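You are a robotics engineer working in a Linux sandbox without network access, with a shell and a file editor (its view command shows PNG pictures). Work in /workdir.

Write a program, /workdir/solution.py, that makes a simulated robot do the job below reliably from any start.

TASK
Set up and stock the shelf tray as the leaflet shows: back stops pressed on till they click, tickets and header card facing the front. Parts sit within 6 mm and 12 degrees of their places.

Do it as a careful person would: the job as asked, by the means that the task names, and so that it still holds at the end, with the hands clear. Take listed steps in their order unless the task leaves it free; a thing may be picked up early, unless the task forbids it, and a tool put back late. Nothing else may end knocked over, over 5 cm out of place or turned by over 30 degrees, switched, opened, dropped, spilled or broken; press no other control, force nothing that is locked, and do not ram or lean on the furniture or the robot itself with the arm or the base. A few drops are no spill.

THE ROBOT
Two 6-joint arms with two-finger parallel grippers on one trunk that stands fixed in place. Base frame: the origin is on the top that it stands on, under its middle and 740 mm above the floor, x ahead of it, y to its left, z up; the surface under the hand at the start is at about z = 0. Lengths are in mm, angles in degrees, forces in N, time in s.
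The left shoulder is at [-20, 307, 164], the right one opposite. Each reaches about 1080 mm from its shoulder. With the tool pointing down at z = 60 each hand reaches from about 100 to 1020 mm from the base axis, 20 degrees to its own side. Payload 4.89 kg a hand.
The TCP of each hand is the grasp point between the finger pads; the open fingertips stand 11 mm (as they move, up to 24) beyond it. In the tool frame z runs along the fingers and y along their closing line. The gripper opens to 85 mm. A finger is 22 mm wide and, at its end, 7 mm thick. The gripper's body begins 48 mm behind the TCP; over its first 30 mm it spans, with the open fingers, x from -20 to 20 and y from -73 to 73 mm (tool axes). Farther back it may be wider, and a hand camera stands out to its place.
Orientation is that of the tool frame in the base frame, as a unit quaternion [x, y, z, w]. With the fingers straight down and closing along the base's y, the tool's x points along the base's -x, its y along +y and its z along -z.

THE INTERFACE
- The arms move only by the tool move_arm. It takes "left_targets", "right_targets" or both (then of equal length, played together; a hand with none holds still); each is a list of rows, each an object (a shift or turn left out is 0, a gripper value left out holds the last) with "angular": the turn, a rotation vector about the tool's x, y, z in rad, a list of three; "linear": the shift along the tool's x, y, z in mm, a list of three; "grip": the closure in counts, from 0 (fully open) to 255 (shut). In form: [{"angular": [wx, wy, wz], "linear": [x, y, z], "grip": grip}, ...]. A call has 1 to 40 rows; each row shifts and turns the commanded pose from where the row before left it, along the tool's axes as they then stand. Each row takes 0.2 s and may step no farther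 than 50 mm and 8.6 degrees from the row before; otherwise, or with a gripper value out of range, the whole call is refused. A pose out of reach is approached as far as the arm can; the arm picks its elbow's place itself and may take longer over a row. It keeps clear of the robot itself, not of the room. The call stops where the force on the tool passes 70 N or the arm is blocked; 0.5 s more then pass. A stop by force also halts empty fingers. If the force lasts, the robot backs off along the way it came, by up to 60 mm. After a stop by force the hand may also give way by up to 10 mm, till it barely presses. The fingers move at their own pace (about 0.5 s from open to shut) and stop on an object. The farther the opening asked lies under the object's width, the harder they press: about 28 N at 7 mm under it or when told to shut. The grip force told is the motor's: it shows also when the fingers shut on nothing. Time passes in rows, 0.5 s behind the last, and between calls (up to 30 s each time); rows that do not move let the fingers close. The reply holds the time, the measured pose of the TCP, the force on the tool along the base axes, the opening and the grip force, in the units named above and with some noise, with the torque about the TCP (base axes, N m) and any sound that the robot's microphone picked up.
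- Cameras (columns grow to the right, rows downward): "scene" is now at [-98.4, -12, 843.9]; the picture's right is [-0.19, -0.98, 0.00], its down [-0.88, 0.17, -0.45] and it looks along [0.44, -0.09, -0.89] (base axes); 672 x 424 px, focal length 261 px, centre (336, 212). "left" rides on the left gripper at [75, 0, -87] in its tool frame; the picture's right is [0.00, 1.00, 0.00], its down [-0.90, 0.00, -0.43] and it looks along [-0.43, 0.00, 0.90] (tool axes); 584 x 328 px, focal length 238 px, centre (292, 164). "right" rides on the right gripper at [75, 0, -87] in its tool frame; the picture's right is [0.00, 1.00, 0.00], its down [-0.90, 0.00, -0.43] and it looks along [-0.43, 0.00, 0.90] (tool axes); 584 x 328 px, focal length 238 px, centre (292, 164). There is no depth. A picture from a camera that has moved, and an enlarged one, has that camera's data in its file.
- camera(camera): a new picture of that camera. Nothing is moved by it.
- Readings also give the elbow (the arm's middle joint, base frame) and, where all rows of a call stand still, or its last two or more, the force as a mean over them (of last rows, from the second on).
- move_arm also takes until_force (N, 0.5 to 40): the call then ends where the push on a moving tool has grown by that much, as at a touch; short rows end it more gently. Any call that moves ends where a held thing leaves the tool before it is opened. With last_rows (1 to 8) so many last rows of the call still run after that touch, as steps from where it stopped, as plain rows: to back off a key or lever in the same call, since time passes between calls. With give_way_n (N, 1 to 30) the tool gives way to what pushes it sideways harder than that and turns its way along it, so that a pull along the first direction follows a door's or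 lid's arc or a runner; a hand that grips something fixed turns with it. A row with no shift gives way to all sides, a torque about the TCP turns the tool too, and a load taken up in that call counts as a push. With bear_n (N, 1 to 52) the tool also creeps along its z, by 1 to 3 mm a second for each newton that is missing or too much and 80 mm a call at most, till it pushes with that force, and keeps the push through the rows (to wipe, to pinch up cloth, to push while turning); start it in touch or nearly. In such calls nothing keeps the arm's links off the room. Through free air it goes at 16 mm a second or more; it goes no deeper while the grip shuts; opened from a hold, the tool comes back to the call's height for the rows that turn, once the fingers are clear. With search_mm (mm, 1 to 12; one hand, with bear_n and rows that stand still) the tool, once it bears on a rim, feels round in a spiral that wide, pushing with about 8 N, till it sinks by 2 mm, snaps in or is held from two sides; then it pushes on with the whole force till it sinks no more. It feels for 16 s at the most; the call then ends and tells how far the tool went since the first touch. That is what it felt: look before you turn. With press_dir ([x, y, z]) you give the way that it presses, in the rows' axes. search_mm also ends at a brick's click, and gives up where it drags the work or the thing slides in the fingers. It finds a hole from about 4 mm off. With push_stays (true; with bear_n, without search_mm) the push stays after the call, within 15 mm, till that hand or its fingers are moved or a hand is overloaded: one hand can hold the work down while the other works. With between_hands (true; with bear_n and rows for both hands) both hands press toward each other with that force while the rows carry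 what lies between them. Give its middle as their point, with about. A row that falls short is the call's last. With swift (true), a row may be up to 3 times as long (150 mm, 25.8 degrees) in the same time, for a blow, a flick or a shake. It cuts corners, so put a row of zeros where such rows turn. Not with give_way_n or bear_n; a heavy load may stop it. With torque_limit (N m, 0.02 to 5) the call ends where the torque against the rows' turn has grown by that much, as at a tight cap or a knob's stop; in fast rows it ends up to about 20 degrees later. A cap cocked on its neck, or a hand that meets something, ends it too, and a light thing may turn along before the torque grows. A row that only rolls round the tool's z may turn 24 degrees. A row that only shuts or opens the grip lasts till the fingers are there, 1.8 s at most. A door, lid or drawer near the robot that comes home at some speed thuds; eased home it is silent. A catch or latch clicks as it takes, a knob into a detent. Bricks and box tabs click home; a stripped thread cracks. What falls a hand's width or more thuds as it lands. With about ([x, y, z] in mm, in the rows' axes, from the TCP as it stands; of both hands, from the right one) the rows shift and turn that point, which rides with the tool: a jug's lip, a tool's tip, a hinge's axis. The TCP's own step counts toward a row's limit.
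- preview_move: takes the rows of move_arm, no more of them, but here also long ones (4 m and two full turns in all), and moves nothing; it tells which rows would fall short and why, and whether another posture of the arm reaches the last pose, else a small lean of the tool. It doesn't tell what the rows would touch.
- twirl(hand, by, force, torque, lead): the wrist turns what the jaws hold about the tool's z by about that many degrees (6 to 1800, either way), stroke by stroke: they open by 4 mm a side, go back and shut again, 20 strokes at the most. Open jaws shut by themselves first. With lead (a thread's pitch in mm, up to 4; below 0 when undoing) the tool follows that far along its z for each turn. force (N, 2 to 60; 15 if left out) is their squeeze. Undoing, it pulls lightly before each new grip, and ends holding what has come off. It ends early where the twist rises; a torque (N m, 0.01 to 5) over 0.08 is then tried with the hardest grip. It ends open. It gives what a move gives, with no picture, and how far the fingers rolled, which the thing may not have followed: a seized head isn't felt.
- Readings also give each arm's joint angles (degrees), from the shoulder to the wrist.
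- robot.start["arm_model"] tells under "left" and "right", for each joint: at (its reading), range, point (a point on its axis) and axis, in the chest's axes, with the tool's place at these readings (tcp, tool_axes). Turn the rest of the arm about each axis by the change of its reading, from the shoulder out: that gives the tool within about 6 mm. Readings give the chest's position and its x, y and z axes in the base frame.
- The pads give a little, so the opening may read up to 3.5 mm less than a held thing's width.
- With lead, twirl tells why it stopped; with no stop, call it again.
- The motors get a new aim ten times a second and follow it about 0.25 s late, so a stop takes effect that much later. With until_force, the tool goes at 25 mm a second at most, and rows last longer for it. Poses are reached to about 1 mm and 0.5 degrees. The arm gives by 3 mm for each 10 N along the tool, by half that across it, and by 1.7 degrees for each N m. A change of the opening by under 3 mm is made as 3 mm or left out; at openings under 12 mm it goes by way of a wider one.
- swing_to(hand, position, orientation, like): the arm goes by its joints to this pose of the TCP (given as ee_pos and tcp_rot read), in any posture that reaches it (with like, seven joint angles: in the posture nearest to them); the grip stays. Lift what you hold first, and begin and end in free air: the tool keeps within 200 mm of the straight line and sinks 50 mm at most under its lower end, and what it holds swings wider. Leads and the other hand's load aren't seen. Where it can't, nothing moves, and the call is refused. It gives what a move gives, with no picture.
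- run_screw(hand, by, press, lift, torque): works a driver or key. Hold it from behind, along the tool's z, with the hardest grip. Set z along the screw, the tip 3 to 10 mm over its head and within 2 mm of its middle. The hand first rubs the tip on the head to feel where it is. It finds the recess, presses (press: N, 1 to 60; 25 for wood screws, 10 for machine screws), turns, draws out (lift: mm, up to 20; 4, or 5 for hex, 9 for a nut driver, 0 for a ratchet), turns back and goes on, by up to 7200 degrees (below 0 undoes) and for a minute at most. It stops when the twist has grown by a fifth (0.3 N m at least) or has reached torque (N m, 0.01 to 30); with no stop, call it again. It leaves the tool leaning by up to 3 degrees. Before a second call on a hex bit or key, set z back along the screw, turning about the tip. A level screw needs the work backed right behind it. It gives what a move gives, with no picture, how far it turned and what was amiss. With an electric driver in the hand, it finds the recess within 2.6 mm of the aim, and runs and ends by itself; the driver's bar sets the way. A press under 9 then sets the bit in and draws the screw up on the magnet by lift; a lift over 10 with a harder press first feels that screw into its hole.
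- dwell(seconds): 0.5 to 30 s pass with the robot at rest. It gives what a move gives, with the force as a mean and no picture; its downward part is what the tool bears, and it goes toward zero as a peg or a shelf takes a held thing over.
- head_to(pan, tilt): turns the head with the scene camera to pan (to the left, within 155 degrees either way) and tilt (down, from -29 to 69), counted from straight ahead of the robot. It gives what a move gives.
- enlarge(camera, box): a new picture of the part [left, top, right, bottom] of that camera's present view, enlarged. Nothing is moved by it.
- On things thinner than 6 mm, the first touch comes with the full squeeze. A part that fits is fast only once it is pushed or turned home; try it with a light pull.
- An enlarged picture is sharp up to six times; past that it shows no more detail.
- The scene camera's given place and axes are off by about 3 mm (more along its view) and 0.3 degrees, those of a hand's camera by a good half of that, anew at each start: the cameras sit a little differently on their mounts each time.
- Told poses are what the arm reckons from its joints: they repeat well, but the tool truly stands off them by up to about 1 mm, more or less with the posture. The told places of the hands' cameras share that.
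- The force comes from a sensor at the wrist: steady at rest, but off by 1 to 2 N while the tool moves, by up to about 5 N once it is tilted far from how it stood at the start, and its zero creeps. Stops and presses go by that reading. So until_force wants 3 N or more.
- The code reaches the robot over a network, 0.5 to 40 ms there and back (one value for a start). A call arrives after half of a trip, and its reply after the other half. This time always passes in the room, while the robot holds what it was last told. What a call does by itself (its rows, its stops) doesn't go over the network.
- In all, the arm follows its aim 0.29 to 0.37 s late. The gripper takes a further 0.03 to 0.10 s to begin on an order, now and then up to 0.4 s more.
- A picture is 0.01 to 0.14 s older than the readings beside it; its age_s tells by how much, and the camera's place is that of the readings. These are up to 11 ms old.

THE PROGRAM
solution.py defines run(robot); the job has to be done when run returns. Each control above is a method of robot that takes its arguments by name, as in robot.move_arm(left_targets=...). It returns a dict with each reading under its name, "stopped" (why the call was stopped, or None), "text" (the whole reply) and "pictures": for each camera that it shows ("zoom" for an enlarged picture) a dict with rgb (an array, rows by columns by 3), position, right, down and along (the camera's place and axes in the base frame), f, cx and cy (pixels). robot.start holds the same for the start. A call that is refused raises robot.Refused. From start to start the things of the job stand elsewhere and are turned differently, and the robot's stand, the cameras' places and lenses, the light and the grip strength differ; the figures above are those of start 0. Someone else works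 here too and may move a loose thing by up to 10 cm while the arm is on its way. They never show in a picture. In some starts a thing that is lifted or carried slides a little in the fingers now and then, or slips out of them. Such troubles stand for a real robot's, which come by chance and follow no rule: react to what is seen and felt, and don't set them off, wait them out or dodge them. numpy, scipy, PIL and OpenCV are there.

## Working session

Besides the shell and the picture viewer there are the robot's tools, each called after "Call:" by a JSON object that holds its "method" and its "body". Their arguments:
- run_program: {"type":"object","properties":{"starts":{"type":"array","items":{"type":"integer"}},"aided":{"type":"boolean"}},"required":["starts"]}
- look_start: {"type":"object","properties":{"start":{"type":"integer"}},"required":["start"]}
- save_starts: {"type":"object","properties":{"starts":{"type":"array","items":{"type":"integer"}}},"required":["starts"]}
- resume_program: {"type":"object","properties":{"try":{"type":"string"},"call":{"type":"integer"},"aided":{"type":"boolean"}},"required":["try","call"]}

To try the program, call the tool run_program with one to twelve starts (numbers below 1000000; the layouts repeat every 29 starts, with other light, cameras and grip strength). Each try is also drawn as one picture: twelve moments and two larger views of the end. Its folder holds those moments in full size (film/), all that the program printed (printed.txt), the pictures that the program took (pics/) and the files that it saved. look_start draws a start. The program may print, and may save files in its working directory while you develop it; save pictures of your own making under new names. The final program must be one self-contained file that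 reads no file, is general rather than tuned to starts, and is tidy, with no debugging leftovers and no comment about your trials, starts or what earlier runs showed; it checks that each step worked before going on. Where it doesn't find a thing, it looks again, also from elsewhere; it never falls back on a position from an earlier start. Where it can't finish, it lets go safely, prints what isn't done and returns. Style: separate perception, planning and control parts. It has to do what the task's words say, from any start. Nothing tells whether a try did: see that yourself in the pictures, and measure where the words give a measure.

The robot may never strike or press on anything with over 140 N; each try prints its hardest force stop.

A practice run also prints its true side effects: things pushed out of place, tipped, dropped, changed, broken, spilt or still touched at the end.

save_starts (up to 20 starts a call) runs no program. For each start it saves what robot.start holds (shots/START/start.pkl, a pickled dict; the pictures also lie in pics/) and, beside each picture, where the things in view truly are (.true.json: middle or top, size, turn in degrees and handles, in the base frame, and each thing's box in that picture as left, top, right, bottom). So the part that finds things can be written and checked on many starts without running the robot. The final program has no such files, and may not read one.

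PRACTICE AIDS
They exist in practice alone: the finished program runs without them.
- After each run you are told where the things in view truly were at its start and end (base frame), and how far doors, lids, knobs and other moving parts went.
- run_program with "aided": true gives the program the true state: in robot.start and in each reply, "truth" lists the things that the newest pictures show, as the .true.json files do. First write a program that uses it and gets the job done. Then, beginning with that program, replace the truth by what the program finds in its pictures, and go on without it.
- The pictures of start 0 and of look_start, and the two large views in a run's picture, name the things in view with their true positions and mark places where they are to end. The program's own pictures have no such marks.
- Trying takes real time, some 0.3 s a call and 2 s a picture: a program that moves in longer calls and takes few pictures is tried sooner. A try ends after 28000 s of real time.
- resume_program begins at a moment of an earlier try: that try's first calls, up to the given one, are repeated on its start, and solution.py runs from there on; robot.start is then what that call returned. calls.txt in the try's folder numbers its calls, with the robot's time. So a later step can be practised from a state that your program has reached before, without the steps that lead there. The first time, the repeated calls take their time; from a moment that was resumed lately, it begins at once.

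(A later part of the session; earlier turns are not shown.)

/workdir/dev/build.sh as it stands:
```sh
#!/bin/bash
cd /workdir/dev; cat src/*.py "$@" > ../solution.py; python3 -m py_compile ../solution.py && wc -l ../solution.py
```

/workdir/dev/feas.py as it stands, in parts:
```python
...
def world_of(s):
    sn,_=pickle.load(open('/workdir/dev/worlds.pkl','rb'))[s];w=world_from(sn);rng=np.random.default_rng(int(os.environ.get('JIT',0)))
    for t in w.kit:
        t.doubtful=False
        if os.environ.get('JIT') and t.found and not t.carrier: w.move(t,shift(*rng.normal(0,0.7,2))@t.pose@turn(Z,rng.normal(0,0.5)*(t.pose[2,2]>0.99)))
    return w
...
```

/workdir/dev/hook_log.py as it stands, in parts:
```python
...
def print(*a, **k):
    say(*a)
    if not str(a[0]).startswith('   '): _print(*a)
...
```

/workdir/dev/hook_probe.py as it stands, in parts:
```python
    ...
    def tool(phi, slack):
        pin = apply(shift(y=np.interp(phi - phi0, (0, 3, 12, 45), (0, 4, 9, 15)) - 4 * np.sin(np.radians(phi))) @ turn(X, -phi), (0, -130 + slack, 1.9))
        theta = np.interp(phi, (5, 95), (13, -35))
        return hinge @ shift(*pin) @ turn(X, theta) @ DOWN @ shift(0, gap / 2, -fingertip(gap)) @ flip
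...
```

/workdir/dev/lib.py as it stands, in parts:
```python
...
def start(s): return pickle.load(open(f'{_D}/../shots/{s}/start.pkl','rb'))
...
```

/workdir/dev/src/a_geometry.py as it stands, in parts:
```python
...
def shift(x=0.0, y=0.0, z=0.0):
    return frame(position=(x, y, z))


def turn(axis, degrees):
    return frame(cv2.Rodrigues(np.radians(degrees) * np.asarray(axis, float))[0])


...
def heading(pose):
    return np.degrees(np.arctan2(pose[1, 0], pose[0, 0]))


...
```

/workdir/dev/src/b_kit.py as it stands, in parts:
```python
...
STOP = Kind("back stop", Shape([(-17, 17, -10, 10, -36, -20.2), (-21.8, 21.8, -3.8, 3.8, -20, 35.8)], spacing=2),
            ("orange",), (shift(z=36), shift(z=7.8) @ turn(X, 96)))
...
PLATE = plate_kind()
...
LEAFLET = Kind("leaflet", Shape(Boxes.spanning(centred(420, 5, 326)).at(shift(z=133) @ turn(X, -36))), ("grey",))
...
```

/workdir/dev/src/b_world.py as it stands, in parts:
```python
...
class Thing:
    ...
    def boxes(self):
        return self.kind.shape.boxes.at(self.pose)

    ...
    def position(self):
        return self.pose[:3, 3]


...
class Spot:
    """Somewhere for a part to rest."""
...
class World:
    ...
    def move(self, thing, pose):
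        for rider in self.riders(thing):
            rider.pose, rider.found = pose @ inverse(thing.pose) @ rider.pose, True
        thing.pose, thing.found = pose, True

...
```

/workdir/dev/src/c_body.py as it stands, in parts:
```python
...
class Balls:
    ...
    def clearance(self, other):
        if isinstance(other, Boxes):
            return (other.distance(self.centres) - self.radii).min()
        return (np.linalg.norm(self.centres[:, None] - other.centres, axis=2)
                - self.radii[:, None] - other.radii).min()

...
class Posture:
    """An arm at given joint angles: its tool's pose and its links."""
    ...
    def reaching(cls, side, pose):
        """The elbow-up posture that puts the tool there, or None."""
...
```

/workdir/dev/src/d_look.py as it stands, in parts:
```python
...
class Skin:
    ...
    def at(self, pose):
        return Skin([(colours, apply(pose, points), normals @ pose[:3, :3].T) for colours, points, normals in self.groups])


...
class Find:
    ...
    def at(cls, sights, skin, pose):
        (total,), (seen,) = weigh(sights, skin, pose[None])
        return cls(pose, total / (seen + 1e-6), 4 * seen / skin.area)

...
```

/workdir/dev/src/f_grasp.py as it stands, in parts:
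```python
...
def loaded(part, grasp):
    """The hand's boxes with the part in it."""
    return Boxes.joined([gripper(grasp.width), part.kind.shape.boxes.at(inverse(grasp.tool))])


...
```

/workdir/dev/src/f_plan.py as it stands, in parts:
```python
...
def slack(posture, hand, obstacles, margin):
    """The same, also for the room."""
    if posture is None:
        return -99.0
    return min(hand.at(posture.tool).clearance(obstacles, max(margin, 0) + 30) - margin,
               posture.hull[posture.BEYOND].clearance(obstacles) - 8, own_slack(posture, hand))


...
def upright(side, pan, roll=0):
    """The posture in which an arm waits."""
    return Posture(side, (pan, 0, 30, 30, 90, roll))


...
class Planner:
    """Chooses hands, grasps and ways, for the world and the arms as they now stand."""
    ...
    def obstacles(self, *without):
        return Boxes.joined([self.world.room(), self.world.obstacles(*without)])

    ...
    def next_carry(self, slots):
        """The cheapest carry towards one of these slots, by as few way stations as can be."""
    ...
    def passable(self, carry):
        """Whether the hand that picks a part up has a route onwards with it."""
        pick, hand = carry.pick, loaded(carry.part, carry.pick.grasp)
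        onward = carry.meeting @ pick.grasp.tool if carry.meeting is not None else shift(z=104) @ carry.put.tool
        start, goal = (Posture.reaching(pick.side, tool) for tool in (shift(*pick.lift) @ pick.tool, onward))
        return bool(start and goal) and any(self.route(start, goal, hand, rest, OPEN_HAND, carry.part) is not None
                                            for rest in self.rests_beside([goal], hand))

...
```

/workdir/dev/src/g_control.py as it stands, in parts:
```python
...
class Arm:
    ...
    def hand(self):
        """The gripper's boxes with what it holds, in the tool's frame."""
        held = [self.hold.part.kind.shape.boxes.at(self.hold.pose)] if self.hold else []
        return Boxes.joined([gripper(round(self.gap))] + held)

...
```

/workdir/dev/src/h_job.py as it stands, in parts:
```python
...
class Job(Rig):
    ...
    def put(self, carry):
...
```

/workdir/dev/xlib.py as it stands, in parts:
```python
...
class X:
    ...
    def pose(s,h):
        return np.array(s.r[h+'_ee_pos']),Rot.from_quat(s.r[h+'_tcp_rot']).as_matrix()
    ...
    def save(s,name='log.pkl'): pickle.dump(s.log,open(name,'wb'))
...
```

```bash
cd /workdir/dev; cat hook_log.py; cat lib.py; cat t17.py; tail -25 ../runs/043_start203/calls.txt | cut -c1-200
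```

```text
# ---------------------------------------------------------------- dev logging
import pickle, sys, traceback, re
LOG, EVENTS = [], []
def _tag(depth=2):
    f = sys._getframe(depth); tag = []
    while f and len(tag) < 7:
        if f.f_code.co_name not in ('play', 'do_step', 'run', 'call', '<module>', '<listcomp>', '<lambda>', 'w', '<genexpr>', 'follow', 'go'): tag.append(f.f_code.co_name)
        if f.f_code.co_name == 'run': break
        f = f.f_back
    return '<'.join(tag)
class Spy:
    def __init__(s, robot):
        s._r, s.start, s.Refused, s.n, s.truth, s.state = robot, robot.start, robot.Refused, 0, robot.start.get('truth'), dict(robot.start)
    def __getattr__(s, name):
        def call(**kw):
            r = getattr(s._r, name)(**kw); s.n += 1; tag = _tag()
            if 'truth' in r: s.truth = r['truth']
            if 'left_ee_pos' in r: s.state = {k: v for k, v in r.items() if k not in ('pictures', 'truth')}
            e = dict(n=s.n, name=name, tag=tag, state=s.state, truth=r.get('truth'), kw={k: v for k, v in kw.items() if not k.endswith('targets')}, side=next((k[:-8] for k in kw if k.endswith('targets')), kw.get('camera')))
            if r.get('pictures'):
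                e['pic'] = {k: v for k, v in list(r['pictures'].values())[0].items() if k != 'rgb'}; e['world'] = snap()
            LOG.append(e)
            if name == 'move_arm':
                h = e['side']; extra = ' '.join(l for l in r['text'].split('\n') if not l.startswith(('t:', 'left', 'right', 'chest', 'head', 'stopped')))
                st = re.sub(r'stopped in row (\d+).*changed by as much.*', r'TOUCH\1', r['stopped'] or '')
                say(f"#{s.n} t{r['t']:.0f} {h[0]} {tag} {r[h+'_ee_pos']} F{r[h+'_force']} T{r[h+'_torque']} g{r[h+'_finger_gap']}/{r[h+'_grasp_force']}", st[:110], extra[:250])
            return r
        return call
LINES = []
_print = print
def say(*a): LINES.append(' '.join(map(str, a)))
def print(*a, **k):
    say(*a)
    if not str(a[0]).startswith('   '): _print(*a)
def snap():
    w = JOB.world if JOB else None
    if w is None: return None
    ks = w.kit
    return dict(table=w.table, kit=[(t.kind.name, t.colour, t.pose.copy(), ks.index(t.carrier) if t.carrier else None, t.carrier.kind.slots.index(t.slot) if t.carrier else None, t.found, t.doubtful) for t in ks],
                holds={h: (ks.index(a.hold.part), a.hold.pose.copy()) for h, a in JOB.arms.items() if a.hold}, lenses={k: (l.trust, l.error, l.gains, l.table_seen) for k, l in JOB.cameras.lenses.items()})
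_refine, _presence, _search, _calibrate = refine, presence, search, calibrate
def refine(views, world, thing, reach):
    f = _refine(views, world, thing, reach); t = _tag()
    if 'orient' not in t: say('   fit', t, thing.name, f.pose[:3, 3].round(1), round(heading(f.pose), 2), 'moved', (inverse(thing.pose) @ f.pose)[:2, 3].round(1), round(heading(inverse(thing.pose) @ f.pose), 1), 'sup %.2f' % f.support, f.count, f.doubt.round(2))
    return f
def presence(views, world, thing):
    f = _presence(views, world, thing); say('   presence', _tag(), thing.name, '%.2f/%.2f' % (f.share, f.looks)); return f
def search(sights, skin, kind, *a, **k):
    f = _search(sights, skin, kind, *a, **k); say('   search', kind.name, f.pose[:3, 3].round(), round(heading(f.pose)), '%.2f/%.2f' % (f.share, f.looks)); return f
def calibrate(views, *a):
    r = _calibrate(views, *a); say('   calibrated', len(views), r and (r[0].round(2), r[1][:3, 3].round(1), round(heading(r[1]), 2))); return r
_touch, _fit_fallen, _orient = Job.touch, fit_fallen, orient_by_print
def touch(job, arm, pose, above, force):
    r = _touch(job, arm, pose, above, force); d = inverse(pose) @ arm.tool @ arm.hold.pose; say('   short %.1f' % r, d[:2, 3].round(1), np.degrees(rotation_vector(d)).round(1)); return r
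Job.touch = touch
def fit_fallen(views, world, part, pose):
    sp, sup = _fit_fallen(views, world, part, pose); say('   fallen', part.name, len(views), sp.pose[:3, 3].round(1), 'up', sp.pose[:3, 2].round(2), 'head', round(heading(sp.pose)), sp.carrier and sp.carrier.name, 'sup %.2f' % sup); return sp, sup
def orient_by_print(views, world, part):
    r = _orient(views, world, part); say('   print', part.name, len(views), 'votes', r, 'head', round(heading(part.pose)), 'up %.2f' % part.pose[2, 2]); return r
_pick = Job.carry_out
def w(job, c):
    say('== CARRY', f'(after #{job.arms["left"].robot.n})', c.part.name, c.pick.side, c.put.side, 'cost %.1f' % c.cost, 'from', c.part.pose[:3, 3].round(), 'to', c.spot.pose[:3, 3].round(1), round(heading(c.spot.pose)), c.spot.carrier and c.spot.carrier.name, 'grasp', c.pick.grasp.tool[:3, 3].round(), c.pick.grasp.tool[:3, 2].round(2), c.pick.grasp.width)
    _pick(job, c)
Job.carry_out = w
JOB = None
def run(robot):
    global JOB
    JOB = Job(Spy(robot))
    try: globals().get('MAIN', Job.run)(JOB)
    except Exception: say(traceback.format_exc()); _print(traceback.format_exc()[-400:])
    finally:
        open('trace.txt', 'w').write('\n'.join(LINES) + '\n')
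        pickle.dump(dict(log=LOG, end=snap(), start={k: v for k, v in robot.start.items() if k != 'pictures'}), open('log.pkl', 'wb'))
import glob,os
_D=os.path.dirname(os.path.abspath(__file__))
exec(compile(''.join(open(f).read() for f in sorted(glob.glob(_D+'/src/*.py'))),'solution','exec'))
import pickle,json,time,sys
def start(s): return pickle.load(open(f'{_D}/../shots/{s}/start.pkl','rb'))
def truth(s):
    return json.load(open(f'{_D}/../shots/{s}/pics/000_scene.true.json'))['things']
def tool_of(r,h): return frame(Rotation.from_quat(r[h+'_tcp_rot']).as_matrix(),r[h+'_ee_pos'])
def joints_of(r,h): return np.delete(r[h+'_joint angles'],2)
from PIL import Image
def load_run(name):
    """log entries with pictures attached lazily"""
    d=f'{_D}/../runs/{name}'; R=pickle.load(open(d+'/log.pkl','rb'))
    files=sorted((f for f in glob.glob(d+'/pics/*.png') if not os.path.basename(f).startswith('000_')),key=lambda f:int(os.path.basename(f).split('_')[0]))
    P=[e for e in R['log'] if 'pic' in e]
    if len(files)==len(P):
        for e,f in zip(P,files): e['file']=f
    else:
        for e,f in zip(P,files): e['file']=f
        print('picture count differs',len(files),len(P))
    R['pics']=P
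    return R
def pic(e):
    p=dict(e['pic']); p['rgb']=np.array(Image.open(e['file']).convert('RGB')); return p
def robot_of(st):
    P=[Posture(h,joints_of(st,h)) for h in SIDES]
    return Boxes.joined([MAST_FOOT]+[gripper(round(st[h+'_finger_gap'])).at(tool_of(st,h)) for h in SIDES]), Balls.joined([MAST]+[p.links for p in P])
NAMES={'back stop':(STOP,'orange'),'lane divider':(DIVIDER,'grey'),'front fence':(FENCE,'grey'),'mini liner carton':(CARTON,'purple'),'cotton swab carton':(CARTON,'green'),'fabric plaster carton':(CARTON,'red'),'header card':(HEADER,'teal'),**{c+' price ticket':(TICKET,c) for c in COLOURS},
 'shelf tray plate':(PLATE,'grey'),'shelf tray leaflet':(LEAFLET,'grey'),'ticket card box':(STOCK_BOX,'yellow'),'card holder':(HOLDERS[0],'wood'),'divider holder':(HOLDERS[1],'wood'),'fence holder':(HOLDERS[2],'wood'),'ticket holder':(HOLDERS[3],'wood')}
def true_pose(t):
    T=shift(*t['centre'])@turn(Z,t['yaw'])@turn(X,t['tilt'])
    if NAMES[t['name']][0] in (PLATE,LEAFLET,STOCK_BOX)+HOLDERS: T[2,3]=0
    return T
def merged(lists):
    th=[]
    for t in (t for l in lists for t in l):
        if t['name'] in NAMES and not any(u['name']==t['name'] and np.linalg.norm(np.array(u['centre'])-t['centre'])<20 for u in th): th.append(t)
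    return th
def compare(world,th,quiet=False):
    out=[];worst=0
    for t in th:
        k,c=NAMES[t['name']];T=true_pose(t)
        m=min((x for x in world.things if x.kind is k and x.colour==c),key=lambda x:np.linalg.norm(x.pose[:3,3]-T[:3,3]),default=None)
        if m is None: out.append(f'MISS {c} {k.name}');continue
        d=np.linalg.norm(m.pose[:3,3]-T[:3,3]); a=min(difference(m.pose@turn(Z,f),T)[1] for f in ((0,) if k in (PLATE,LEAFLET) else (0,180)))
        if d>5 or a>5 or not quiet: out.append(f"{'BAD ' if d>8 or a>8 else ''}{m.name.replace(' ','_')}:{d:.0f}/{a:.0f}")
    return ' '.join(out)
def draw(view,things,scale=1):
    im=cv2.resize(view.rgb,None,fx=scale,fy=scale,interpolation=cv2.INTER_CUBIC).copy()
    for t in things:
        for body in t.kind.shape.bodies:
            for a,b,_,_ in convex_edges(body):
                p,s=view.project(apply(t.pose,[a,b]))
                if s.min()>0.02 and np.abs(p).max()<5000: cv2.line(im,tuple((p[0]*scale*4-2).astype(int)),tuple((p[1]*scale*4-2).astype(int)),(0,255,255),1,cv2.LINE_AA,2)
    return im
def views_of(R,entries,errors=False):
    L={c:Lens(0.25 if c=='scene' else 1.0,R['errors'][c] if errors else np.zeros(6)) for c in ('scene','left','right')}
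    for e in R['pics']:
        if e['pic']['f']<345 and ('survey' in e['tag'] or 'calib' in e['tag']): View(pic(e),L[e['side']],*robot_of(e['state'])).balance()
    return [View(pic(e),L[e['side']],*robot_of(e['state'])) for e in entries]
PAL=dict(table=(90,60,40),wood=(230,170,60),grey=(220,220,220),orange=(255,110,0),red=(255,0,40),purple=(160,60,255),green=(0,220,0),teal=(0,200,220),yellow=(255,255,0))
def classes(v): return sum(v.member([c])[...,None]*np.array(PAL[c]) for c in PAINTS).astype(np.uint8)
def world_from(sn):
    w=World(sn['table'])
    for t,(k,c,p,ci,si,f,d) in zip(w.kit,sn['kit']):
        t.colour,t.pose,t.found,t.doubtful=c,p.copy(),f,d;t.carrier=None if ci is None else w.kit[ci];t.slot=None if ci is None else t.carrier.kind.slots[si]
    return w
def view_at(e,sn=None):
    sn=sn or e['world'];B,A=robot_of(e['state']);w=world_from(sn)
    if e['world']: B=Boxes.joined([B]+[w.kit[i].kind.shape.boxes.at(tool_of(e['state'],h)@p) for h,(i,p) in e['world']['holds'].items()])
    return View(pic(e),Lens(*sn['lenses'][e['side']]),B,A)
from feas import *
s=int(sys.argv[1]);xy=eval(sys.argv[2]);side=sys.argv[3]
w=world_of(s);st=start(s);now={h:upright(h,Posture(h,joints_of(st,h)).joints[0]) for h in SIDES}
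p=min((t for t in w.things if t.kind in PARTS),key=lambda t:np.linalg.norm(t.position[:2]-xy))
print(p.name,p.position.round(),round(heading(p.pose)))
for q in w.things:
    if q.kind is p.kind and q is not p: w.lose(q)
P=Planner(w,now);ob=P.obstacles(p);print({h:np.round(P.pans[h]) for h in SIDES})
def parts(posture,hand):
    links, root, hand = posture.links, posture.hull[posture.ROOT], hand.at(posture.tool)
    load = hand[len(OPEN_HAND):]
    return np.round([root.clearance(links[posture.WRIST]) - 8, root.clearance(hand) - 7, links[posture.FOREARM].clearance(hand) - 15,
               TRUNK.clearance(hand) - 18, TRUNK.clearance(posture.hull) - 11, load.clearance(TURRETS) - 3,
               np.linalg.norm((posture.tool[:3, 3] - base_of(posture.side))[:2]) - INNER_REACH, hand[:len(OPEN_HAND)].clearance(ob)-1,posture.hull[posture.BEYOND].clearance(ob)-8],1)
out=[]
for g in grasps_on(p):
    tool=p.pose@g.tool
    if g.opening<g.width+10: continue
    load = Boxes.joined([gripper(g.opening), p.kind.shape.boxes.at(inverse(g.tool))])
    for name,way in (('up',way_out(tool)),('sl',-tool[:3,2])):
        po=[P.reaching(side,along(way,d)@tool) for d in (0,20,45,70,104)]
        if None in po: continue
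        m=np.array([parts(q,load) for q in po])
        out.append((m.min(),name,g.low,g.tool[:3,3].round(),g.tool[:3,2].round(2),m.min(0).tolist(),m.argmin(0)))
for o in sorted(out,key=lambda o:-o[0])[:10]: print(*o)
87 263.4 s move_arm
88 265.6 s move_arm
89 272.9 s move_arm
90 280.7 s move_arm
91 280.7 s camera
92 280.9 s enlarge
93 285.6 s move_arm
94 288.5 s move_arm
95 289.3 s move_arm
96 290.5 s move_arm
97 292.4 s move_arm
98 297.0 s move_arm
99 302.5 s move_arm
100 302.5 s camera
101 307.5 s move_arm
102 307.5 s camera
103 312.5 s move_arm
104 312.5 s camera
105 312.5 s enlarge
106 317.2 s move_arm
107 317.2 s enlarge
108 322.1 s move_arm
109 322.1 s enlarge
110 327.1 s move_arm
111 327.1 s enlarge
```

```bash
cd /workdir/dev; ./build.sh hook_log.py
```

```text
2560 ../solution.py
```

Call:
{"method": "run_program", "body": {"starts": [203], "aided": true}}

```text
start 203: the program ran to its end; ended at 1358 s after 466 calls; force stops 0; side effects: none; picture: runs/044_start203/film.png
truly, at the start (base frame, mm): shelf tray plate middle [157.0, -218.0, 18.0], turned -24.0 degrees; lane divider middle [316.0, -29.0, 36.0], turned -3.0 degrees; lane divider middle [318.0, 5.0, 36.0], turned -3.0 degrees; lane divider middle [320.0, 39.0, 36.0], turned -3.0 degrees; lane divider middle [322.0, 73.0, 36.0], turned -3.0 degrees; front fence middle [492.0, -194.0, 26.0], turned -92.0 degrees; header card middle [484.0, -461.0, 73.0], turned -96.0 degrees; mini liner carton middle [653.0, -463.0, 44.0], turned -58.0 degrees; cotton swab carton middle [386.0, -596.0, 44.0], turned -171.0 degrees; green price ticket middle [274.0, -451.0, 24.0], turned -102.0 degrees; fabric plaster carton middle [391.0, -483.0, 44.0], turned 39.0 degrees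; back stop middle [212.0, 74.0, 36.0], turned -88.0 degrees; back stop middle [368.0, 233.0, 36.0], turned -69.0 degrees; back stop middle [480.0, 139.0, 8.0], turned 132.0 degrees; card holder middle [484.0, -461.0, 20.0], turned -96.0 degrees; ticket holder middle [259.0, -524.0, 10.0], turned -102.0 degrees
truly, at the end (base frame, mm): shelf tray plate middle [157.0, -218.0, 18.0], turned -24.0 degrees; lane divider middle [59.0, -165.0, 40.0], turned 66.0 degrees; lane divider middle [127.0, -196.0, 40.0], turned 66.0 degrees; lane divider middle [195.0, -225.0, 40.0], turned 66.0 degrees; lane divider middle [262.0, -255.0, 40.0], turned 66.0 degrees; front fence middle [132.0, -275.0, 30.0], turned -24.0 degrees; header card middle [190.0, -142.0, 77.0], turned -24.0 degrees; mini liner carton middle [76.0, -218.0, 56.0], turned -23.0 degrees; purple price ticket middle [55.0, -267.0, 28.0], turned -24.0 degrees; cotton swab carton middle [144.0, -248.0, 56.0], turned 157.0 degrees; green price ticket middle [123.0, -297.0, 28.0], turned -24.0 degrees; fabric plaster carton middle [213.0, -278.0, 56.0], turned -24.0 degrees; red price ticket middle [191.0, -327.0, 28.0], turned -24.0 degrees; back stop middle [157.0, -218.0, 48.0], turned 156.0 degrees; back stop middle [89.0, -188.0, 48.0], turned -24.0 degrees; back stop middle [225.0, -248.0, 48.0], turned -24.0 degrees
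The tray is set up and stocked.
```

```bash
cd /workdir/dev; cat feas.py; cat allfeas.sh; cat src/f_grasp.py; grep -n "^[A-Z_, ]* = " src/c_body.py src/g_control.py | cut -c1-190
```

```text
from lib import *
def table_of(s):
    st=start(s);v=View(st['pictures']['scene'],Lens(),*robot_of(st));v.balance();return table_spans([v])
def world_of(s):
    sn,_=pickle.load(open('/workdir/dev/worlds.pkl','rb'))[s];w=world_from(sn);rng=np.random.default_rng(int(os.environ.get('JIT',0)))
    for t in w.kit:
        t.doubtful=False
        if os.environ.get('JIT') and t.found and not t.carrier: w.move(t,shift(*rng.normal(0,0.7,2))@t.pose@turn(Z,rng.normal(0,0.5)*(t.pose[2,2]>0.99)))
    return w
def world_by_truth(s):
    th=merged([json.load(open(f'/workdir/shots/{s}/pics/000_{c}.true.json'))['things'] for c in ('scene','left','right')])
    t=table_of(s); left=round((t[1,1]-700)/50)*50+700 if t[1,1]<880 else 900
    if left<t[1,0]+1380: left=min(900,round((t[1,0]+1400)/50)*50)
    w=World(np.array([(-50,850),(left-1400,left)],float))
    for t in th:
        k,c=NAMES[t['name']];T=true_pose(t)
        if k in (PLATE,LEAFLET,STOP,CARTON): w.move(next(x for x in w.missing if x.kind is k and x.colour==c),T)
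    for H in HOLDERS:
        k=H.slots[0].kind;ts=[t for t in th if NAMES[t['name']][0] is k];h=next(x for x in w.kit if x.kind is H)
        if not ts: continue
        c=np.mean([t['centre'] for t in ts],0) if len(ts)==len(H.slots) else next((t['centre'] for t in ts if 'green' in t['name']),ts[0]['centre'])
        w.move(h,shift(*c[:2])@turn(Z,ts[0]['yaw']));left=list(k.colours)
        if len(ts)<len(H.slots):
            st=start(s);V=[View(st['pictures'][c],Lens(),*robot_of(st)) for c in ('scene','left','right')];[v.balance() for v in V];best=[]
            for q in H.slots:
                w.move(h,true_pose(ts[0])@inverse(q.seat))
                if all(min(np.linalg.norm(r.position-t['centre']) for r in w.riders(h))<8 for t in ts):
                    f=presence(V,w,h);best.append((f.share*f.looks-9*(h.boxes.clearance(w.obstacles(h,*w.riders(h)))<0),h.pose))
            w.move(h,max(best,key=lambda b:b[0])[1])
        for r in w.riders(h):
            t=min(ts,key=lambda t:np.linalg.norm(r.position-t['centre']));r.doubtful=False
            r.colour=NAMES[t['name']][1] if np.linalg.norm(r.position-t['centre'])<10 else None
        for r in w.riders(h):
            r.colour=r.colour or next((c for c in k.colours if all(x.colour!=c for x in w.riders(h))),k.colours[0])
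    return w
if __name__=='__main__':
  for s in eval(sys.argv[1]):
    w=world_of(s);st=start(s);now={h:upright(h,Posture(h,joints_of(st,h)).joints[0]) for h in SIDES};out=[];t0=time.time()
    P=Planner(w,now);head=f"{s} wall{w.table[1,1]:.0f} {[np.round(P.pans[h]).astype(int).tolist() for h in SIDES]}"
    cy=P.tray_pull()
    if cy: out.append(f'pull{cy.pick.side[0]}{cy.pick.lift[:2].round()}'); w.move(w.plate,cy.spot.pose)
    for kind,slots in itertools.groupby(PLATE.slots,lambda q:q.kind):
        slots=list(slots);txt=''
        for n in range(12):
            empty=[q for q in slots if not w.sitting_in(q) and any(p.kind is kind and p.colour==q.colour for p in w.loose_parts)]
            if not empty: break
            P=Planner(w,now);cy=P.next_carry(empty)
            if cy is None:
                slot=empty[0];p=next(p for p in w.loose_parts if p.kind is kind and p.colour==slot.colour);txt+=f'FAIL({p.name}@{p.position[:2].round()})';p.pose,p.carrier,p.slot=w.plate.pose@slot.seat,w.plate,slot;continue
            if not P.passable(cy): txt+='X'
            p=cy.part;a,b=(Posture.reaching(r.side,shift(z=40)@r.tool) for r in (cy.pick,cy.put))
            r=cy.meeting is not None or next((r for r in (P.route(a,b,loaded(p,cy.pick.grasp),q,OPEN_HAND,p) for q in cy.put.rests) if r),None)
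            txt+=f"{cy.pick.side[0]}{'H' if cy.meeting is not None else ''}{cy.cost:.0f}"+('!' if r is None else '+' if r is not True and len(r)>3 else '')+('' if cy.spot.carrier is w.plate else '>')
            now[b.side]=b;now[other(b.side)]=min(cy.put.rests,key=lambda q:abs(q.joints[0]-now[q.side].joints[0]))
            vars(p).update(vars(cy.spot))
        out.append(txt)
        if len(sys.argv)>2: print(txt,{h:(now[h].joints[0].round(),np.round(P.pans[h]).tolist()) for h in SIDES},f"{time.time()-t0:.0f}s",flush=True)
    print(head,' '.join(out),f'{time.time()-t0:.0f}s',flush=True)
#!/bin/bash
export OMP_NUM_THREADS=1 OPENBLAS_NUM_THREADS=1; cd /workdir/dev
echo ${@:-$(seq 0 28)} | tr ' ' '\n' | xargs -P2 -I{} sh -c '(timeout 200 python3 feas.py "[{}]" 2>&1 || echo {} BROKE) | tail -1' | sort -n | sed -E 's/wall[0-9]+ \[\[.*\]\]//' | cut -c1-170


# =====================================================================================
# PLANNING. A part goes to its place in one carry, or by way of a spot where it is taken anew.
# =====================================================================================

TRAVEL_MARGIN = 18.0        # between the hand with its load and the room, on the way
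TRAVEL_HEIGHT = 100.0       # of their lowest point, on the way
GRASP_MARGIN = 1.0          # between the fingers and the neighbours of what they take
INNER_REACH = 124.0         # from an arm's column; the TCP gets no nearer
STALL_RADIUS = 70.0         # by which a hand keeps off a place that it didn't get past
SWEEPS = (1, 1, 0.7, 0.4, 0.4, 0.25)        # how much of the arm each joint moves
PAD = np.array([(x, 0.0, -z) for x in np.arange(-10.5, 11) for z in np.arange(0.5, 30)])    # from the fingertips


@dataclass(eq=False)
class Grasp:
    tool: np.ndarray        # in the part's frame
    width: float
    opening: float          # of the fingers on their way to the part
    cost: float
    final: bool = False     # fit for putting the part into the tray
    low: bool = False       # the fingertips go down to what the part lies on

    @property
    def squeeze(self):
        """The opening to ask for: thin parts are held by their faces with all force, others gently."""
        return 0.0 if self.width < 10 else self.width - 3.5

    @property
    def release(self):
        return max(self.width + 6, 14)


def way_out(tool):
    """The steepest way up that runs along the pads."""
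    return unit(Z - tool[2, 1] * tool[:3, 1])


def along(way, distance):
    return shift(*(way * distance))


def both_signs(values):
    return sorted({sign * value for value in values for sign in (-1, 1)})


def pinches(spot, closing, approach, width, cost, **flags):
    """The grasps whose fingertips end at the spot, coming along the approach."""
    for axis, (play, more) in itertools.product((closing, -closing), ((13, 0), (7, 3))):
        tool = frame(np.column_stack([np.cross(axis, approach), axis, approach]), spot)
        yield Grasp(tool @ shift(z=-fingertip(width)), width, min(max(width + play, 13), OPEN), cost + more, **flags)


# Closing axis, depth of the fingertips, offsets across, leans, cost, fit for the tray.
GRASP_STYLES = {
    STOP: [(Y, 28, (0,), (0, 15), 0, True), (Y, 28, (0,), (30, 45, 60), 2, False),
           (X, 28, (0, 6.5), (0, 20, 40, 60), 3, False)],
    DIVIDER: [(Y, 24, (14, 24, 34), (0, 15, 30, 45, 60), 0, True)],
    FENCE: [(Y, 18, (0,), (0, 15, 30), 0, True), (Y, 18, (LANE,), (0, 15), 5, True)],
    CARTON: [(Y, 13.5, (0,), (0,), 0, True), (Y, 24, (0, 14), (0, 20, 40), 1, False),
             (X, 24, (0, 8), (0, 20, 40), 2, False)],
    TICKET: [(X, 16, (0,), (0, 5, 10, 20, 30, 40, 50, 55, 60), 0, True), (Y, 15, (0,), (0, 20, 40, 60), 4, False)],
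    HEADER: [(Y, 28, (0,), (0, 15, 30, 45), 0, True)],
}


@functools.lru_cache(maxsize=None)
def top_grasps(kind):
    """Grasps on a part's top end."""
    grasps = []
    for closing, depth, offsets, leans, cost, final in GRASP_STYLES[kind]:
        width = 8.0 if kind is STOP and closing is Y else kind.shape.size @ closing
        for offset, lean in itertools.product(both_signs(offsets), both_signs(leans)):
            approach = apply(turn(closing, lean), -Z)
            height = kind.height / 2 - depth + 8 + 5.5 * abs(np.sin(np.radians(lean)))
            spot = offset * np.cross(closing, Z) + height * Z + 8 * approach
            grasps += pinches(spot, closing, approach, width,
                              cost + abs(lean) / 8 + (abs(offset) - offsets[0]) / 5, final=final)
    return grasps


def pinch_on(boxes, tips, closing):
    """Pads with their tips at this pose: the area that they would hold, its width, and where its middle lies."""
    points = np.abs(boxes.local(apply(tips, PAD))) * (1 - closing)
    met = (points <= boxes.halves[:, None]).all(2)
    if not met.any():
        return 0, 0, 0
    ends = boxes[met.any(1)].corners() @ closing
    outermost = (ends.min(1) < ends.min() + 1, ends.max(1) > ends.max() - 1)
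    return min(met[met.any(1)][rows].any(0).sum() for rows in outermost), np.ptp(ends), (ends.min() + ends.max()) / 2


def low_grasps(part):
    """Grasps on a part that lies anyhow: the pads' leading edge goes down beside it."""
    shape, up = part.kind.shape, part.pose[2, :3]
    for closing in (axis for axis in (X, Y, Z) if abs(up @ axis) < 0.87 and shape.size @ axis < 75):
        down = -unit(up - (up @ closing) * closing)
        level = np.cross(closing, down)
        for offset, lean in itertools.product(both_signs((0, 0.25, 0.5)), both_signs((0, 25, 45, 60))):
            ray = offset * (shape.corners @ level).max() * level + np.arange(-130, 130, 0.25)[:, None] * down
            ray = ray[shape.boxes.distance(ray) < 0.01]
            approach = apply(turn(closing, lean), down)
            axes = np.column_stack([np.cross(closing, approach), closing, approach])
            if not len(ray) or approach @ up > -0.42:
                continue
            room = (apply(part.pose, ray[0])[2] - GRASP_MARGIN - 0.1) / -(down @ up)
            for depth in sorted({min(depth, room) for depth in (20, 9, 4.5, 2.9)}):
                spot = ray[0] + depth * down - 11 * np.sign(np.round(axes[:, 0] @ down, 3)) * axes[:, 0]
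                area, width, middle = pinch_on(shape.boxes, frame(axes, spot), closing)
                if area >= 7:
                    cost = 3 + abs(lean) / 25 + 3 * abs(offset) + 12 / np.sqrt(area)
                    yield from pinches(spot + middle * closing, closing, approach, width, cost, low=depth < 5 or room < 20)


def grasps_on(part):
    """The grasps that come from above, cheapest first."""
    grasps = [grasp for grasp in top_grasps(part.kind) if (part.pose @ grasp.tool)[2, 2] < -0.45]
    if part.pose[2, 2] < 0.98:
        grasps += low_grasps(part)
    return sorted(grasps, key=lambda grasp: grasp.cost)


def share(one, other):
    """Whether two hands can come to these grasps and leave them, each while the other holds on."""
    return all(gripper(one.opening).at(one.tool @ shift(z=-a)).clearance(gripper(other.opening).at(other.tool @ shift(z=-b))) > 6
               for a, b in ((0, 0), (0, 25), (0, 50), (25, 0), (50, 0)))


def loaded(part, grasp):
    """The hand's boxes with the part in it."""
    return Boxes.joined([gripper(grasp.width), part.kind.shape.boxes.at(inverse(grasp.tool))])


def lying_ways(kind):
    """The poses in which a part stays on the bare table, with each of its like faces down."""
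    return [rest @ flip for rest in kind.rests for flip in (frame(), turn(Z, 180))]
src/c_body.py:7:SIDES = ("left", "right")
src/c_body.py:8:MIRROR = np.diag([1.0, -1.0, 1.0, 1.0])
src/c_body.py:9:SHOULDER = np.array([60.0, -420.0, 164.0])
src/c_body.py:10:UPPER_ARM, FOREARM, WRIST_OFFSET, WRIST, HAND = 425.0, 392.0, 134.0, 100.0, 242.0
src/c_body.py:11:JOINT_RANGES = np.array([(-170, 170), (-95, 112), (2, 164), (-66, 273), (-170, 170), (-175, 175)])
src/c_body.py:12:OPEN = 85.2
src/c_body.py:13:CAMERA_MOUNT = frame(np.array([(0, 1, 0), (-0.9027, 0, -0.4302), (-0.4302, 0, 0.9027)]).T, (75, 0, -87.5))
src/c_body.py:60:MAST = Balls.along(((-15, 0, 94), (-175, 0, 820), 20, 30))
src/c_body.py:61:TRUNK = Balls.joined([MAST, Balls(np.array([(-135.0, 0, 850)]), np.array([75.0]))])
src/c_body.py:62:MAST_FOOT = Boxes.spanning((-105, 73, -25, 25, 88, 109), (-48, 48, -48, 48, 0, 60), (-35, 35, -35, 35, 60, 88))
src/c_body.py:64:TURRETS = Boxes.joined(Boxes.spanning(centred(208, 56, 148)).at(shift(*base_of(side)) @ turn(Z, degrees))
src/c_body.py:86:    SPHERES = link_spheres()
src/c_body.py:87:    ROOT, SHOULDER, BEYOND, FOREARM, WRIST = slice(0, 23), slice(5, 11), slice(11, None), slice(27, 37), slice(40, None)
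src/c_body.py:88:    HULL_RADII = np.maximum(SPHERES.radii, np.repeat((71, 0, 81.5, 93, 0, 68, 0), (3, 7, 10, 3, 4, 23, 5)))     # the links' covers
src/c_body.py:151:OPEN_HAND = gripper(OPEN)
```

```bash
cd /workdir/dev; cat > t18.py <<'EOF'
from feas import *
w=world_of(0);st=start(0);now={'left':upright('left',60),'right':upright('right',-45)}
stops=[t for t in w.things if t.kind is STOP]
for p,q in zip(stops[:2],(PLATE.slots[1],PLATE.slots[0])): vars(p).update(vars(Spot(w.plate.pose@q.seat,w.plate,q)))
p=stops[2]
L=next(t for t in w.things if t.kind is LEAFLET);print('leaflet',L.position.round(),round(heading(L.pose)),w.table)
for tilt in (96,-96):
    p.pose=shift(631,48,8.5)@turn(Z,-137)@turn(X,tilt)
    print(tilt,'clear',p.boxes.clearance(L.boxes).round(1))
    barred=[]
    for i in range(4):
        P=Planner(w,now,barred);t0=time.time();cy=P.next_carry([PLATE.slots[2]])
        if not cy: print('none');break
        pick=cy.pick;hand=loaded(p,pick.grasp)
        ok=P.passable(cy)
        print(pick.side,'tool',pick.tool[:3,3].round(),pick.tool[:3,2].round(2),'way',pick.way.round(2),'to',cy.spot.pose[:3,3].round(),cy.meeting is not None,cy.put.tool[:3,2].round(2),ok,'%.1fs'%(time.time()-t0))
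        if not ok:
            ob=P.obstacles(p)
            for name,t in (('start',shift(*pick.lift)@pick.tool),('goal',shift(z=104)@cy.put.tool)):
                print('  ',name,[round(slack(Posture.reaching(pick.side,shift(z=u)@t),hand,ob,0)) for u in range(0,300,20)],hand.at(t).clearance(ob).round(1))
        barred.append((pick.side,pick.tool))
EOF
python3 t18.py
```

```text
leaflet [ 668. -178.    0.] -90 [[ -60.  805.]
 [-905.  505.]]
96 clear 22.7
left tool [613.  67.  24.] [ 0.48 -0.52 -0.71] way [-0.48  0.52  0.71] to [570. 175.  36.] False [ 0.    0.78 -0.63] True 2.9s
right tool [613.  67.  24.] [ 0.48 -0.52 -0.71] way [-0.48  0.52  0.71] to [570. 175.  36.] False [ 0.    0.78 -0.63] True 2.5s
right tool [613.  67.  24.] [ 0.48 -0.52 -0.71] way [-0.48  0.52  0.71] to [570. 175.  36.] False [ 0.    0.78 -0.63] True 2.6s
left tool [613.  67.  24.] [ 0.48 -0.52 -0.71] way [-0.48  0.52  0.71] to [570. 175.  36.] False [ 0.67  0.39 -0.63] True 2.2s
-96 clear 21.1
left tool [614.  67.  24.] [ 0.48 -0.52 -0.71] way [-0.48  0.52  0.71] to [ 224. -248.   48.] True [ 0.  0. -1.] True 7.1s
left tool [614.  67.  24.] [ 0.48 -0.52 -0.71] way [-0.48  0.52  0.71] to [ 224. -248.   48.] True [ 0.  0. -1.] True 7.8s
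right tool [614.  67.  24.] [ 0.48 -0.52 -0.71] way [-0.48  0.52  0.71] to [ 224. -248.   48.] True [ 0.  0. -1.] True 8.0s
right tool [614.  67.  24.] [ 0.48 -0.52 -0.71] way [-0.48  0.52  0.71] to [ 224. -248.   48.] True [ 0.  0. -1.] True 8.4s
```

```bash
cd /workdir/runs/043_start203; ls; ls pics | tail -22 | tr '\n' ' '; cat pics/$(ls pics | grep json | tail -1) | head -c 900
```

```text
calls.txt
film
film.png
pics
printed.txt
solution.py
091_zoom.json 091_zoom.png 097_right.json 097_right.png 115_left.json 115_left.png 116_zoom.json 116_zoom.png 125_left.json 125_left.png 128_left.json 128_left.png 130_left.json 130_left.png 131_zoom.json 131_zoom.png 133_zoom.json 133_zoom.png 135_zoom.json 135_zoom.png 138_zoom.json 138_zoom.png {"position": [564.6, -61.3, 257.0], "right": [-0.8641, 0.5033, 0.0042], "down": [0.4556, 0.7789, 0.4311], "along": [0.2137, 0.3745, -0.9023], "f": 670.5, "cx": 293.4, "cy": 155.5, "age_s": 0.043}
```

```bash
cd /workdir/dev; cat src/e_track.py
```

```text
def anyhow(shift_by, turn_by):
    """The freedoms of a part that leans on others."""
    return np.diag([shift_by] * 3 + [turn_by] * 3)


def in_slot(kind, shift_by):
    """The freedoms of a flat part that a slot holds upright."""
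    degrees = min(12, np.degrees(2 * shift_by / kind.shape.size[0]))
    return [(shift_by, 0, 0, 0, 0, 0), (0, 0, shift_by, 0, 0, 0), (0, 0, 0, 0, degrees, 0)]


def free_seats(world, part):
    """Wherever the part may have dropped in. A back stop sits only where it was pressed on."""
    return [Spot(carrier.pose @ slot.seat, carrier, slot) for carrier in world.things for slot in carrier.kind.slots
            if slot is part.slot or slot.kind is part.kind is not STOP and not world.sitting_in(slot)]


def search_fallen(views, world, part):
    """By its colour, the likeliest pose of a part that may lie or lean anyhow near where it last was."""
    sights, skin = [Sight(view, world, [part]) for view in views], skin_of(part.kind, (part.colour,))
    shape, spans = part.kind.shape, part.position[:2, None] + (-280, 280)
    random, size, count = np.random.default_rng(0), shape.size.max(), 20000
    spots = np.array([spot for z in (8, 35, 70) for spot in hot_spots(sights, (part.colour,), spans, z, size, 4)])
    poses = np.tile(np.eye(4), (count, 1, 1))
    angles = random.normal(size=(count, 3)) * (999, 10 if part.kind.is_long else 999, 999)
    poses[:, :3, :3] = Rotation.from_euler("ZYX", angles, degrees=True).as_matrix()
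    poses[:, :3, 3] = random.choice(spots, count) + random.normal(0, size / 8, (count, 3))
    poses[:, 2, 3] = random.exponential(10, count) - (poses[:, 2, :3] @ shape.corners.T).min(1)
    starts = [*poses[np.argsort(-merit(sights, skin.thinned(), poses))[:40]], part.pose,
              search(sights, skin, part.kind, spans).pose] + [seat.pose for seat in free_seats(world, part)]

    def score(poses):
        sunk = np.maximum(-(poses[:, 2, :3] @ shape.corners.T + poses[:, 2, 3:]).min(1) - 1, 0)
        return merit(sights, skin, poses) - sunk * skin.area / 20

    best = climb(score, np.array(starts), anyhow(size / 16, 8), 24)[0]
    return climb(score, np.array([best @ flip for flip in FLIPS]), anyhow(size / 24, 5), 24, keep=4)[0]


def fit_part(views, world, part, pose, freedoms, pivot=None, reach=5):
    return fit_outline(views, part.kind.shape, pose, freedoms, reach, world.obstacles(part), edge_paints(part), pivot)


def registered(views, world):
    """The views that show the plate, each set off so that it shows it just where it is thought to be."""
    fits = [refine([view], world, world.plate, 4) for view in views]
    for view, fit in zip(views, fits):
        view.pose = world.plate.pose @ inverse(fit.pose) @ view.pose
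    return [view for view, fit in zip(views, fits) if fit.support > 0.3]


def fit_seated(views, world, part):
    """Fits a part in the tray: at its seat, unless the edges clearly show it riding up in its slot."""
    seat = min(world.seats(part.slot), key=lambda seat: difference(seat, part.pose)[1])
    if not part.slot.rim:
        return fit_part(views, world, part, seat, on_table(5, 8), reach=9)
    home = fit_part(views, world, part, seat, in_slot(part.kind, 1), seat, 2)
    raised = fit_part(views, world, part, seat @ shift(z=5), in_slot(part.kind, 6), seat, 12)
    return raised if raised.support > home.support + 0.06 and raised.pose[2, 3] > seat[2, 3] else home


def fit_lodged(views, world, part):
    """The best fit of a part that has caught with one end in its slot."""
    seat, length = part.carrier.pose @ part.slot.seat, part.kind.shape.size[0]
    starts = [seat @ shift(x, 0, up + length / 2 * abs(np.sin(np.radians(degrees)))) @ turn(Y, degrees)
              for x in (-20, -10, 0, 10, 20) for up in (0, 10) for degrees in np.linspace(-1, 1, 5) * min(2400 / length, 30)]
    return max((fit_part(views, world, part, start, in_slot(part.kind, 6), start, 12) for start in starts),
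               key=lambda fit: fit.support * fit.count)


def likely_poses(views, world, part):
    """Where a lost part may be, in a slot or anyhow; the poses that the most edges bear out come first."""
    near = [view for view in views if view.lens.trust == 1] or views
    fits = [fit_part(near, world, part, seat.pose, on_table(3, 2)) for seat in free_seats(world, part)]
    fits += [fit_lodged(near, world, part)] if part.slot and part.slot.rim else []
    fits = [fit for fit in fits if fit.support > 0.35]
    fits.append(fit_part(near, world, part, search_fallen(views, world, part), anyhow(3, 3)))
    return [fit.pose for fit in sorted(fits, key=lambda fit: -fit.support * fit.count)]


def levelled(pose, like):
    """The pose with the tilt and height of another, or None if they differ much."""
    axis = np.cross(like[2, :3], pose[2, :3])
    degrees = np.degrees(np.arctan2(np.linalg.norm(axis), like[2, :3] @ pose[2, :3]))
    if degrees < 4 and abs(pose[2, 3] - like[2, 3]) < 3:
        return shift(z=like[2, 3] - pose[2, 3]) @ pose @ turn(unit(axis), degrees)
    return None


def least_moved(kind, pose, last):
    """Of the poses that look alike, the one that a part most likely took if it toppled over its foot."""
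    def effort(pose):
        feet = apply(pose, -kind.height / 2 * Z) - apply(last, -kind.height / 2 * Z)
        return np.linalg.norm(feet[:2]) + difference(pose, last)[1] / 10 - 20 * pose[2, 2]

    return min((pose @ flip for flip in FLIPS[:2 if kind in (STOP, DIVIDER) else 4]), key=effort)


def fit_fallen(views, world, part, pose):
    """Fits a part to the edges in close views: the spot where it rests, and how well they bear that out."""
    def fitted(pose, freedoms):
        return fit_part(views, world, part, pose, freedoms)

    offsets = [np.zeros(6), *np.random.default_rng(0).normal(0, 5.5, (20, 6))]
    starts = [pose @ nudge(offset) @ flip for offset in offsets for flip in (FLIPS[::2] if part.kind is DIVIDER else FLIPS[:1])]
    fit = max((fitted(fitted(start, anyhow(3, 3)).pose, anyhow(1.5, 1.5)) for start in starts),
              key=lambda fit: fit.support * np.sqrt(fit.count))
    seats = [seat for seat in free_seats(world, part) if difference(seat.pose, fit.pose)[0] < 6]
    levels = (levelled(fit.pose, rest @ flip) for rest in [seat.pose for seat in seats] or part.kind.rests for flip in FLIPS)
    fit = next((fitted(level, on_table(2, 2)) for level in levels if level is not None), fit)
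    spot = seats[0] if seats else Spot(fit.pose)
    spot.pose = least_moved(part.kind, fit.pose, part.pose)
    return spot, fit.support


def lettered(rows):
    """Whether brightness goes up and down along a row."""
    trend = np.polynomial.polynomial.polyfit(np.arange(rows.shape[1]), rows.T, 2)
    return (rows - np.polynomial.polynomial.polyval(np.arange(rows.shape[1]), trend)).std(1).max() > 0.045


def dark_foot(rows):
    return rows[0].mean() < rows[-1].mean() - 0.15


def pale_foot(rows):
    return rows[0].mean() > rows[-1].mean() + 0.25


# What is printed on a part: a test, the face (turned so far from the front) and the patch on it (x0, x1, z0, z1).
PRINTS = {
    TICKET: [(lettered, 0, patch) for patch in ((-20, -8, 9, 13), (8, 20, 9, 13), (-12, 12, -1, 1))],
    HEADER: [(pale_foot, 0, (x, x + 50, -12, 58)) for x in (-80, -25, 30)],
    CARTON: [(dark_foot, degrees, (-14, 14, -40, 40)) for degrees in (0, 90, 180, 270)],
}


def print_votes(view, others, kind, pose):
    """How many printed patches the view shows as they should be at this pose, less those that it shows otherwise."""
    votes = 0
    for test, degrees, (x0, x1, z0, z1) in PRINTS[kind]:
        face = pose @ turn(Z, degrees) @ shift(y=-kind.shape.size[int(degrees % 180 == 0)] / 2)
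        xs, zs = np.meshgrid(np.linspace(x0, x1, 25), np.linspace(z0, z1, 7))
        points = apply(face, np.dstack([xs, 0 * xs, zs]))
        pixels, scale = view.project(points)
        corners = points[::3, ::6].reshape(-1, 3)
        if (unit(face[:3, 3] - view.eye) @ face[:3, 1] > 0.28 and scale.max() < (x1 - x0) / 15
                and view.shows(corners, -5).all() and not others.hide(corners, view.eye).any()):
            votes += 1 if test(sample(view.tones, pixels).mean(2)) else -1
    return votes


def orient_by_print(views, world, part):
    """Turns a part's pose the way that its print speaks for; tells by how many votes, or 0 if that is open."""
    flips = {TICKET: FLIPS, HEADER: FLIPS[:2], CARTON: FLIPS[::2]}[part.kind]
    votes = [sum(print_votes(view, world.obstacles(part), part.kind, part.pose @ flip) for view in views) for flip in flips]
    part.pose = part.pose @ flips[np.argmax(votes)]
    return max(votes) - max(sorted(votes)[-2], 0) if max(votes) > 0 else 0
```

```bash
cd /workdir/dev; cat > t18.py <<'EOF'
from feas import *
st=start(0);rng=np.random.default_rng(int(sys.argv[1]))
for n in range(8):
    w=world_of(0);now={'left':upright('left',rng.uniform(20,70)),'right':upright('right',rng.choice([-62,-45,-90]))}
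    stops=[t for t in w.things if t.kind is STOP]
    for p,q in zip(stops[:2],(PLATE.slots[1],PLATE.slots[0])): vars(p).update(vars(Spot(w.plate.pose@q.seat,w.plate,q)))
    p=stops[2];L=next(t for t in w.things if t.kind is LEAFLET);w.move(L,shift(*rng.normal(0,5,2))@L.pose)
    tilt=rng.choice([96,-96,97,99,-99]);p.pose=shift(631,48,8.8)@turn(Z,-137)@turn(X,tilt)
    barred=[]
    P=Planner(w,now,barred);t0=time.time();cy=P.next_carry([PLATE.slots[2]])
    if not cy: print('none');continue
    pick=cy.pick;hand=loaded(p,pick.grasp)
    ok=P.passable(cy)
    print(tilt,p.boxes.clearance(L.boxes).round(),pick.side,'tool',pick.tool[:3,3].round(),pick.tool[:3,2].round(2),'to',cy.spot.pose[:3,3].round(),cy.meeting is not None,ok,'%.1fs'%(time.time()-t0))
    if not ok:
        ob=P.obstacles(p)
        for name,t in (('start',shift(*pick.lift)@pick.tool),('goal',shift(z=104)@cy.put.tool)):
            print('  ',name,[round(slack(Posture.reaching(pick.side,shift(z=u)@t),hand,ob,0)) for u in range(0,300,20)],hand.at(t).clearance(ob).round(1))
EOF
export OMP_NUM_THREADS=1 OPENBLAS_NUM_THREADS=1; (python3 t18.py 1 & python3 t18.py 2; wait)
```

```text
-99 24.0 left tool [614.  67.  29.] [ 0.48 -0.52 -0.71] to [ 224. -248.   48.] True False 7.9s
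   start [5, 2, -7, -14, -6, 3, 12, 21, 30, 30, 30, 30, 30, 30, 30] 5.0
-96 30.0 left tool [619.  61.  30.] [ 0.29 -0.31 -0.91] to [ 224. -248.   48.] True False 8.6s
   start [7, 7, -2, -11, -4, 5, 14, 23, 30, 30, 30, 30, 30, 30, 30] 7.1Traceback (most recent call last):
  File "/workdir/dev/t18.py", line 18, in <module>
    print('  ',name,[round(slack(Posture.reaching(pick.side,shift(z=u)@t),hand,ob,0)) for u in range(0,300,20)],hand.at(t).clearance(ob).round(1))
                                                                                                                ^^^^^^^^^^^^^^^^^^^^^^^^^^^^^^
AttributeError: 'float' object has no attribute 'round'
Traceback (most recent call last):
  File "/workdir/dev/t18.py", line 18, in <module>
    print('  ',name,[round(slack(Posture.reaching(pick.side,shift(z=u)@t),hand,ob,0)) for u in range(0,300,20)],hand.at(t).clearance(ob).round(1))
                                                                                                                ^^^^^^^^^^^^^^^^^^^^^^^^^^^^^^
AttributeError: 'float' object has no attribute 'round'
```

```bash
cd /workdir/runs/043_start203; python3 -c "
from PIL import Image
ims=[Image.open('pics/'+f).convert('RGB') for f in ('125_left.png','128_left.png','130_left.png','133_zoom.png','135_zoom.png','138_zoom.png')]
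W=Image.new('RGB',(584*2,328*3))
for i,m in enumerate(ims): W.paste(m.resize((584,328)),((i%2)*584,(i//2)*328))
W.save('/tmp/a.png')"
```

```text
(no output)
```

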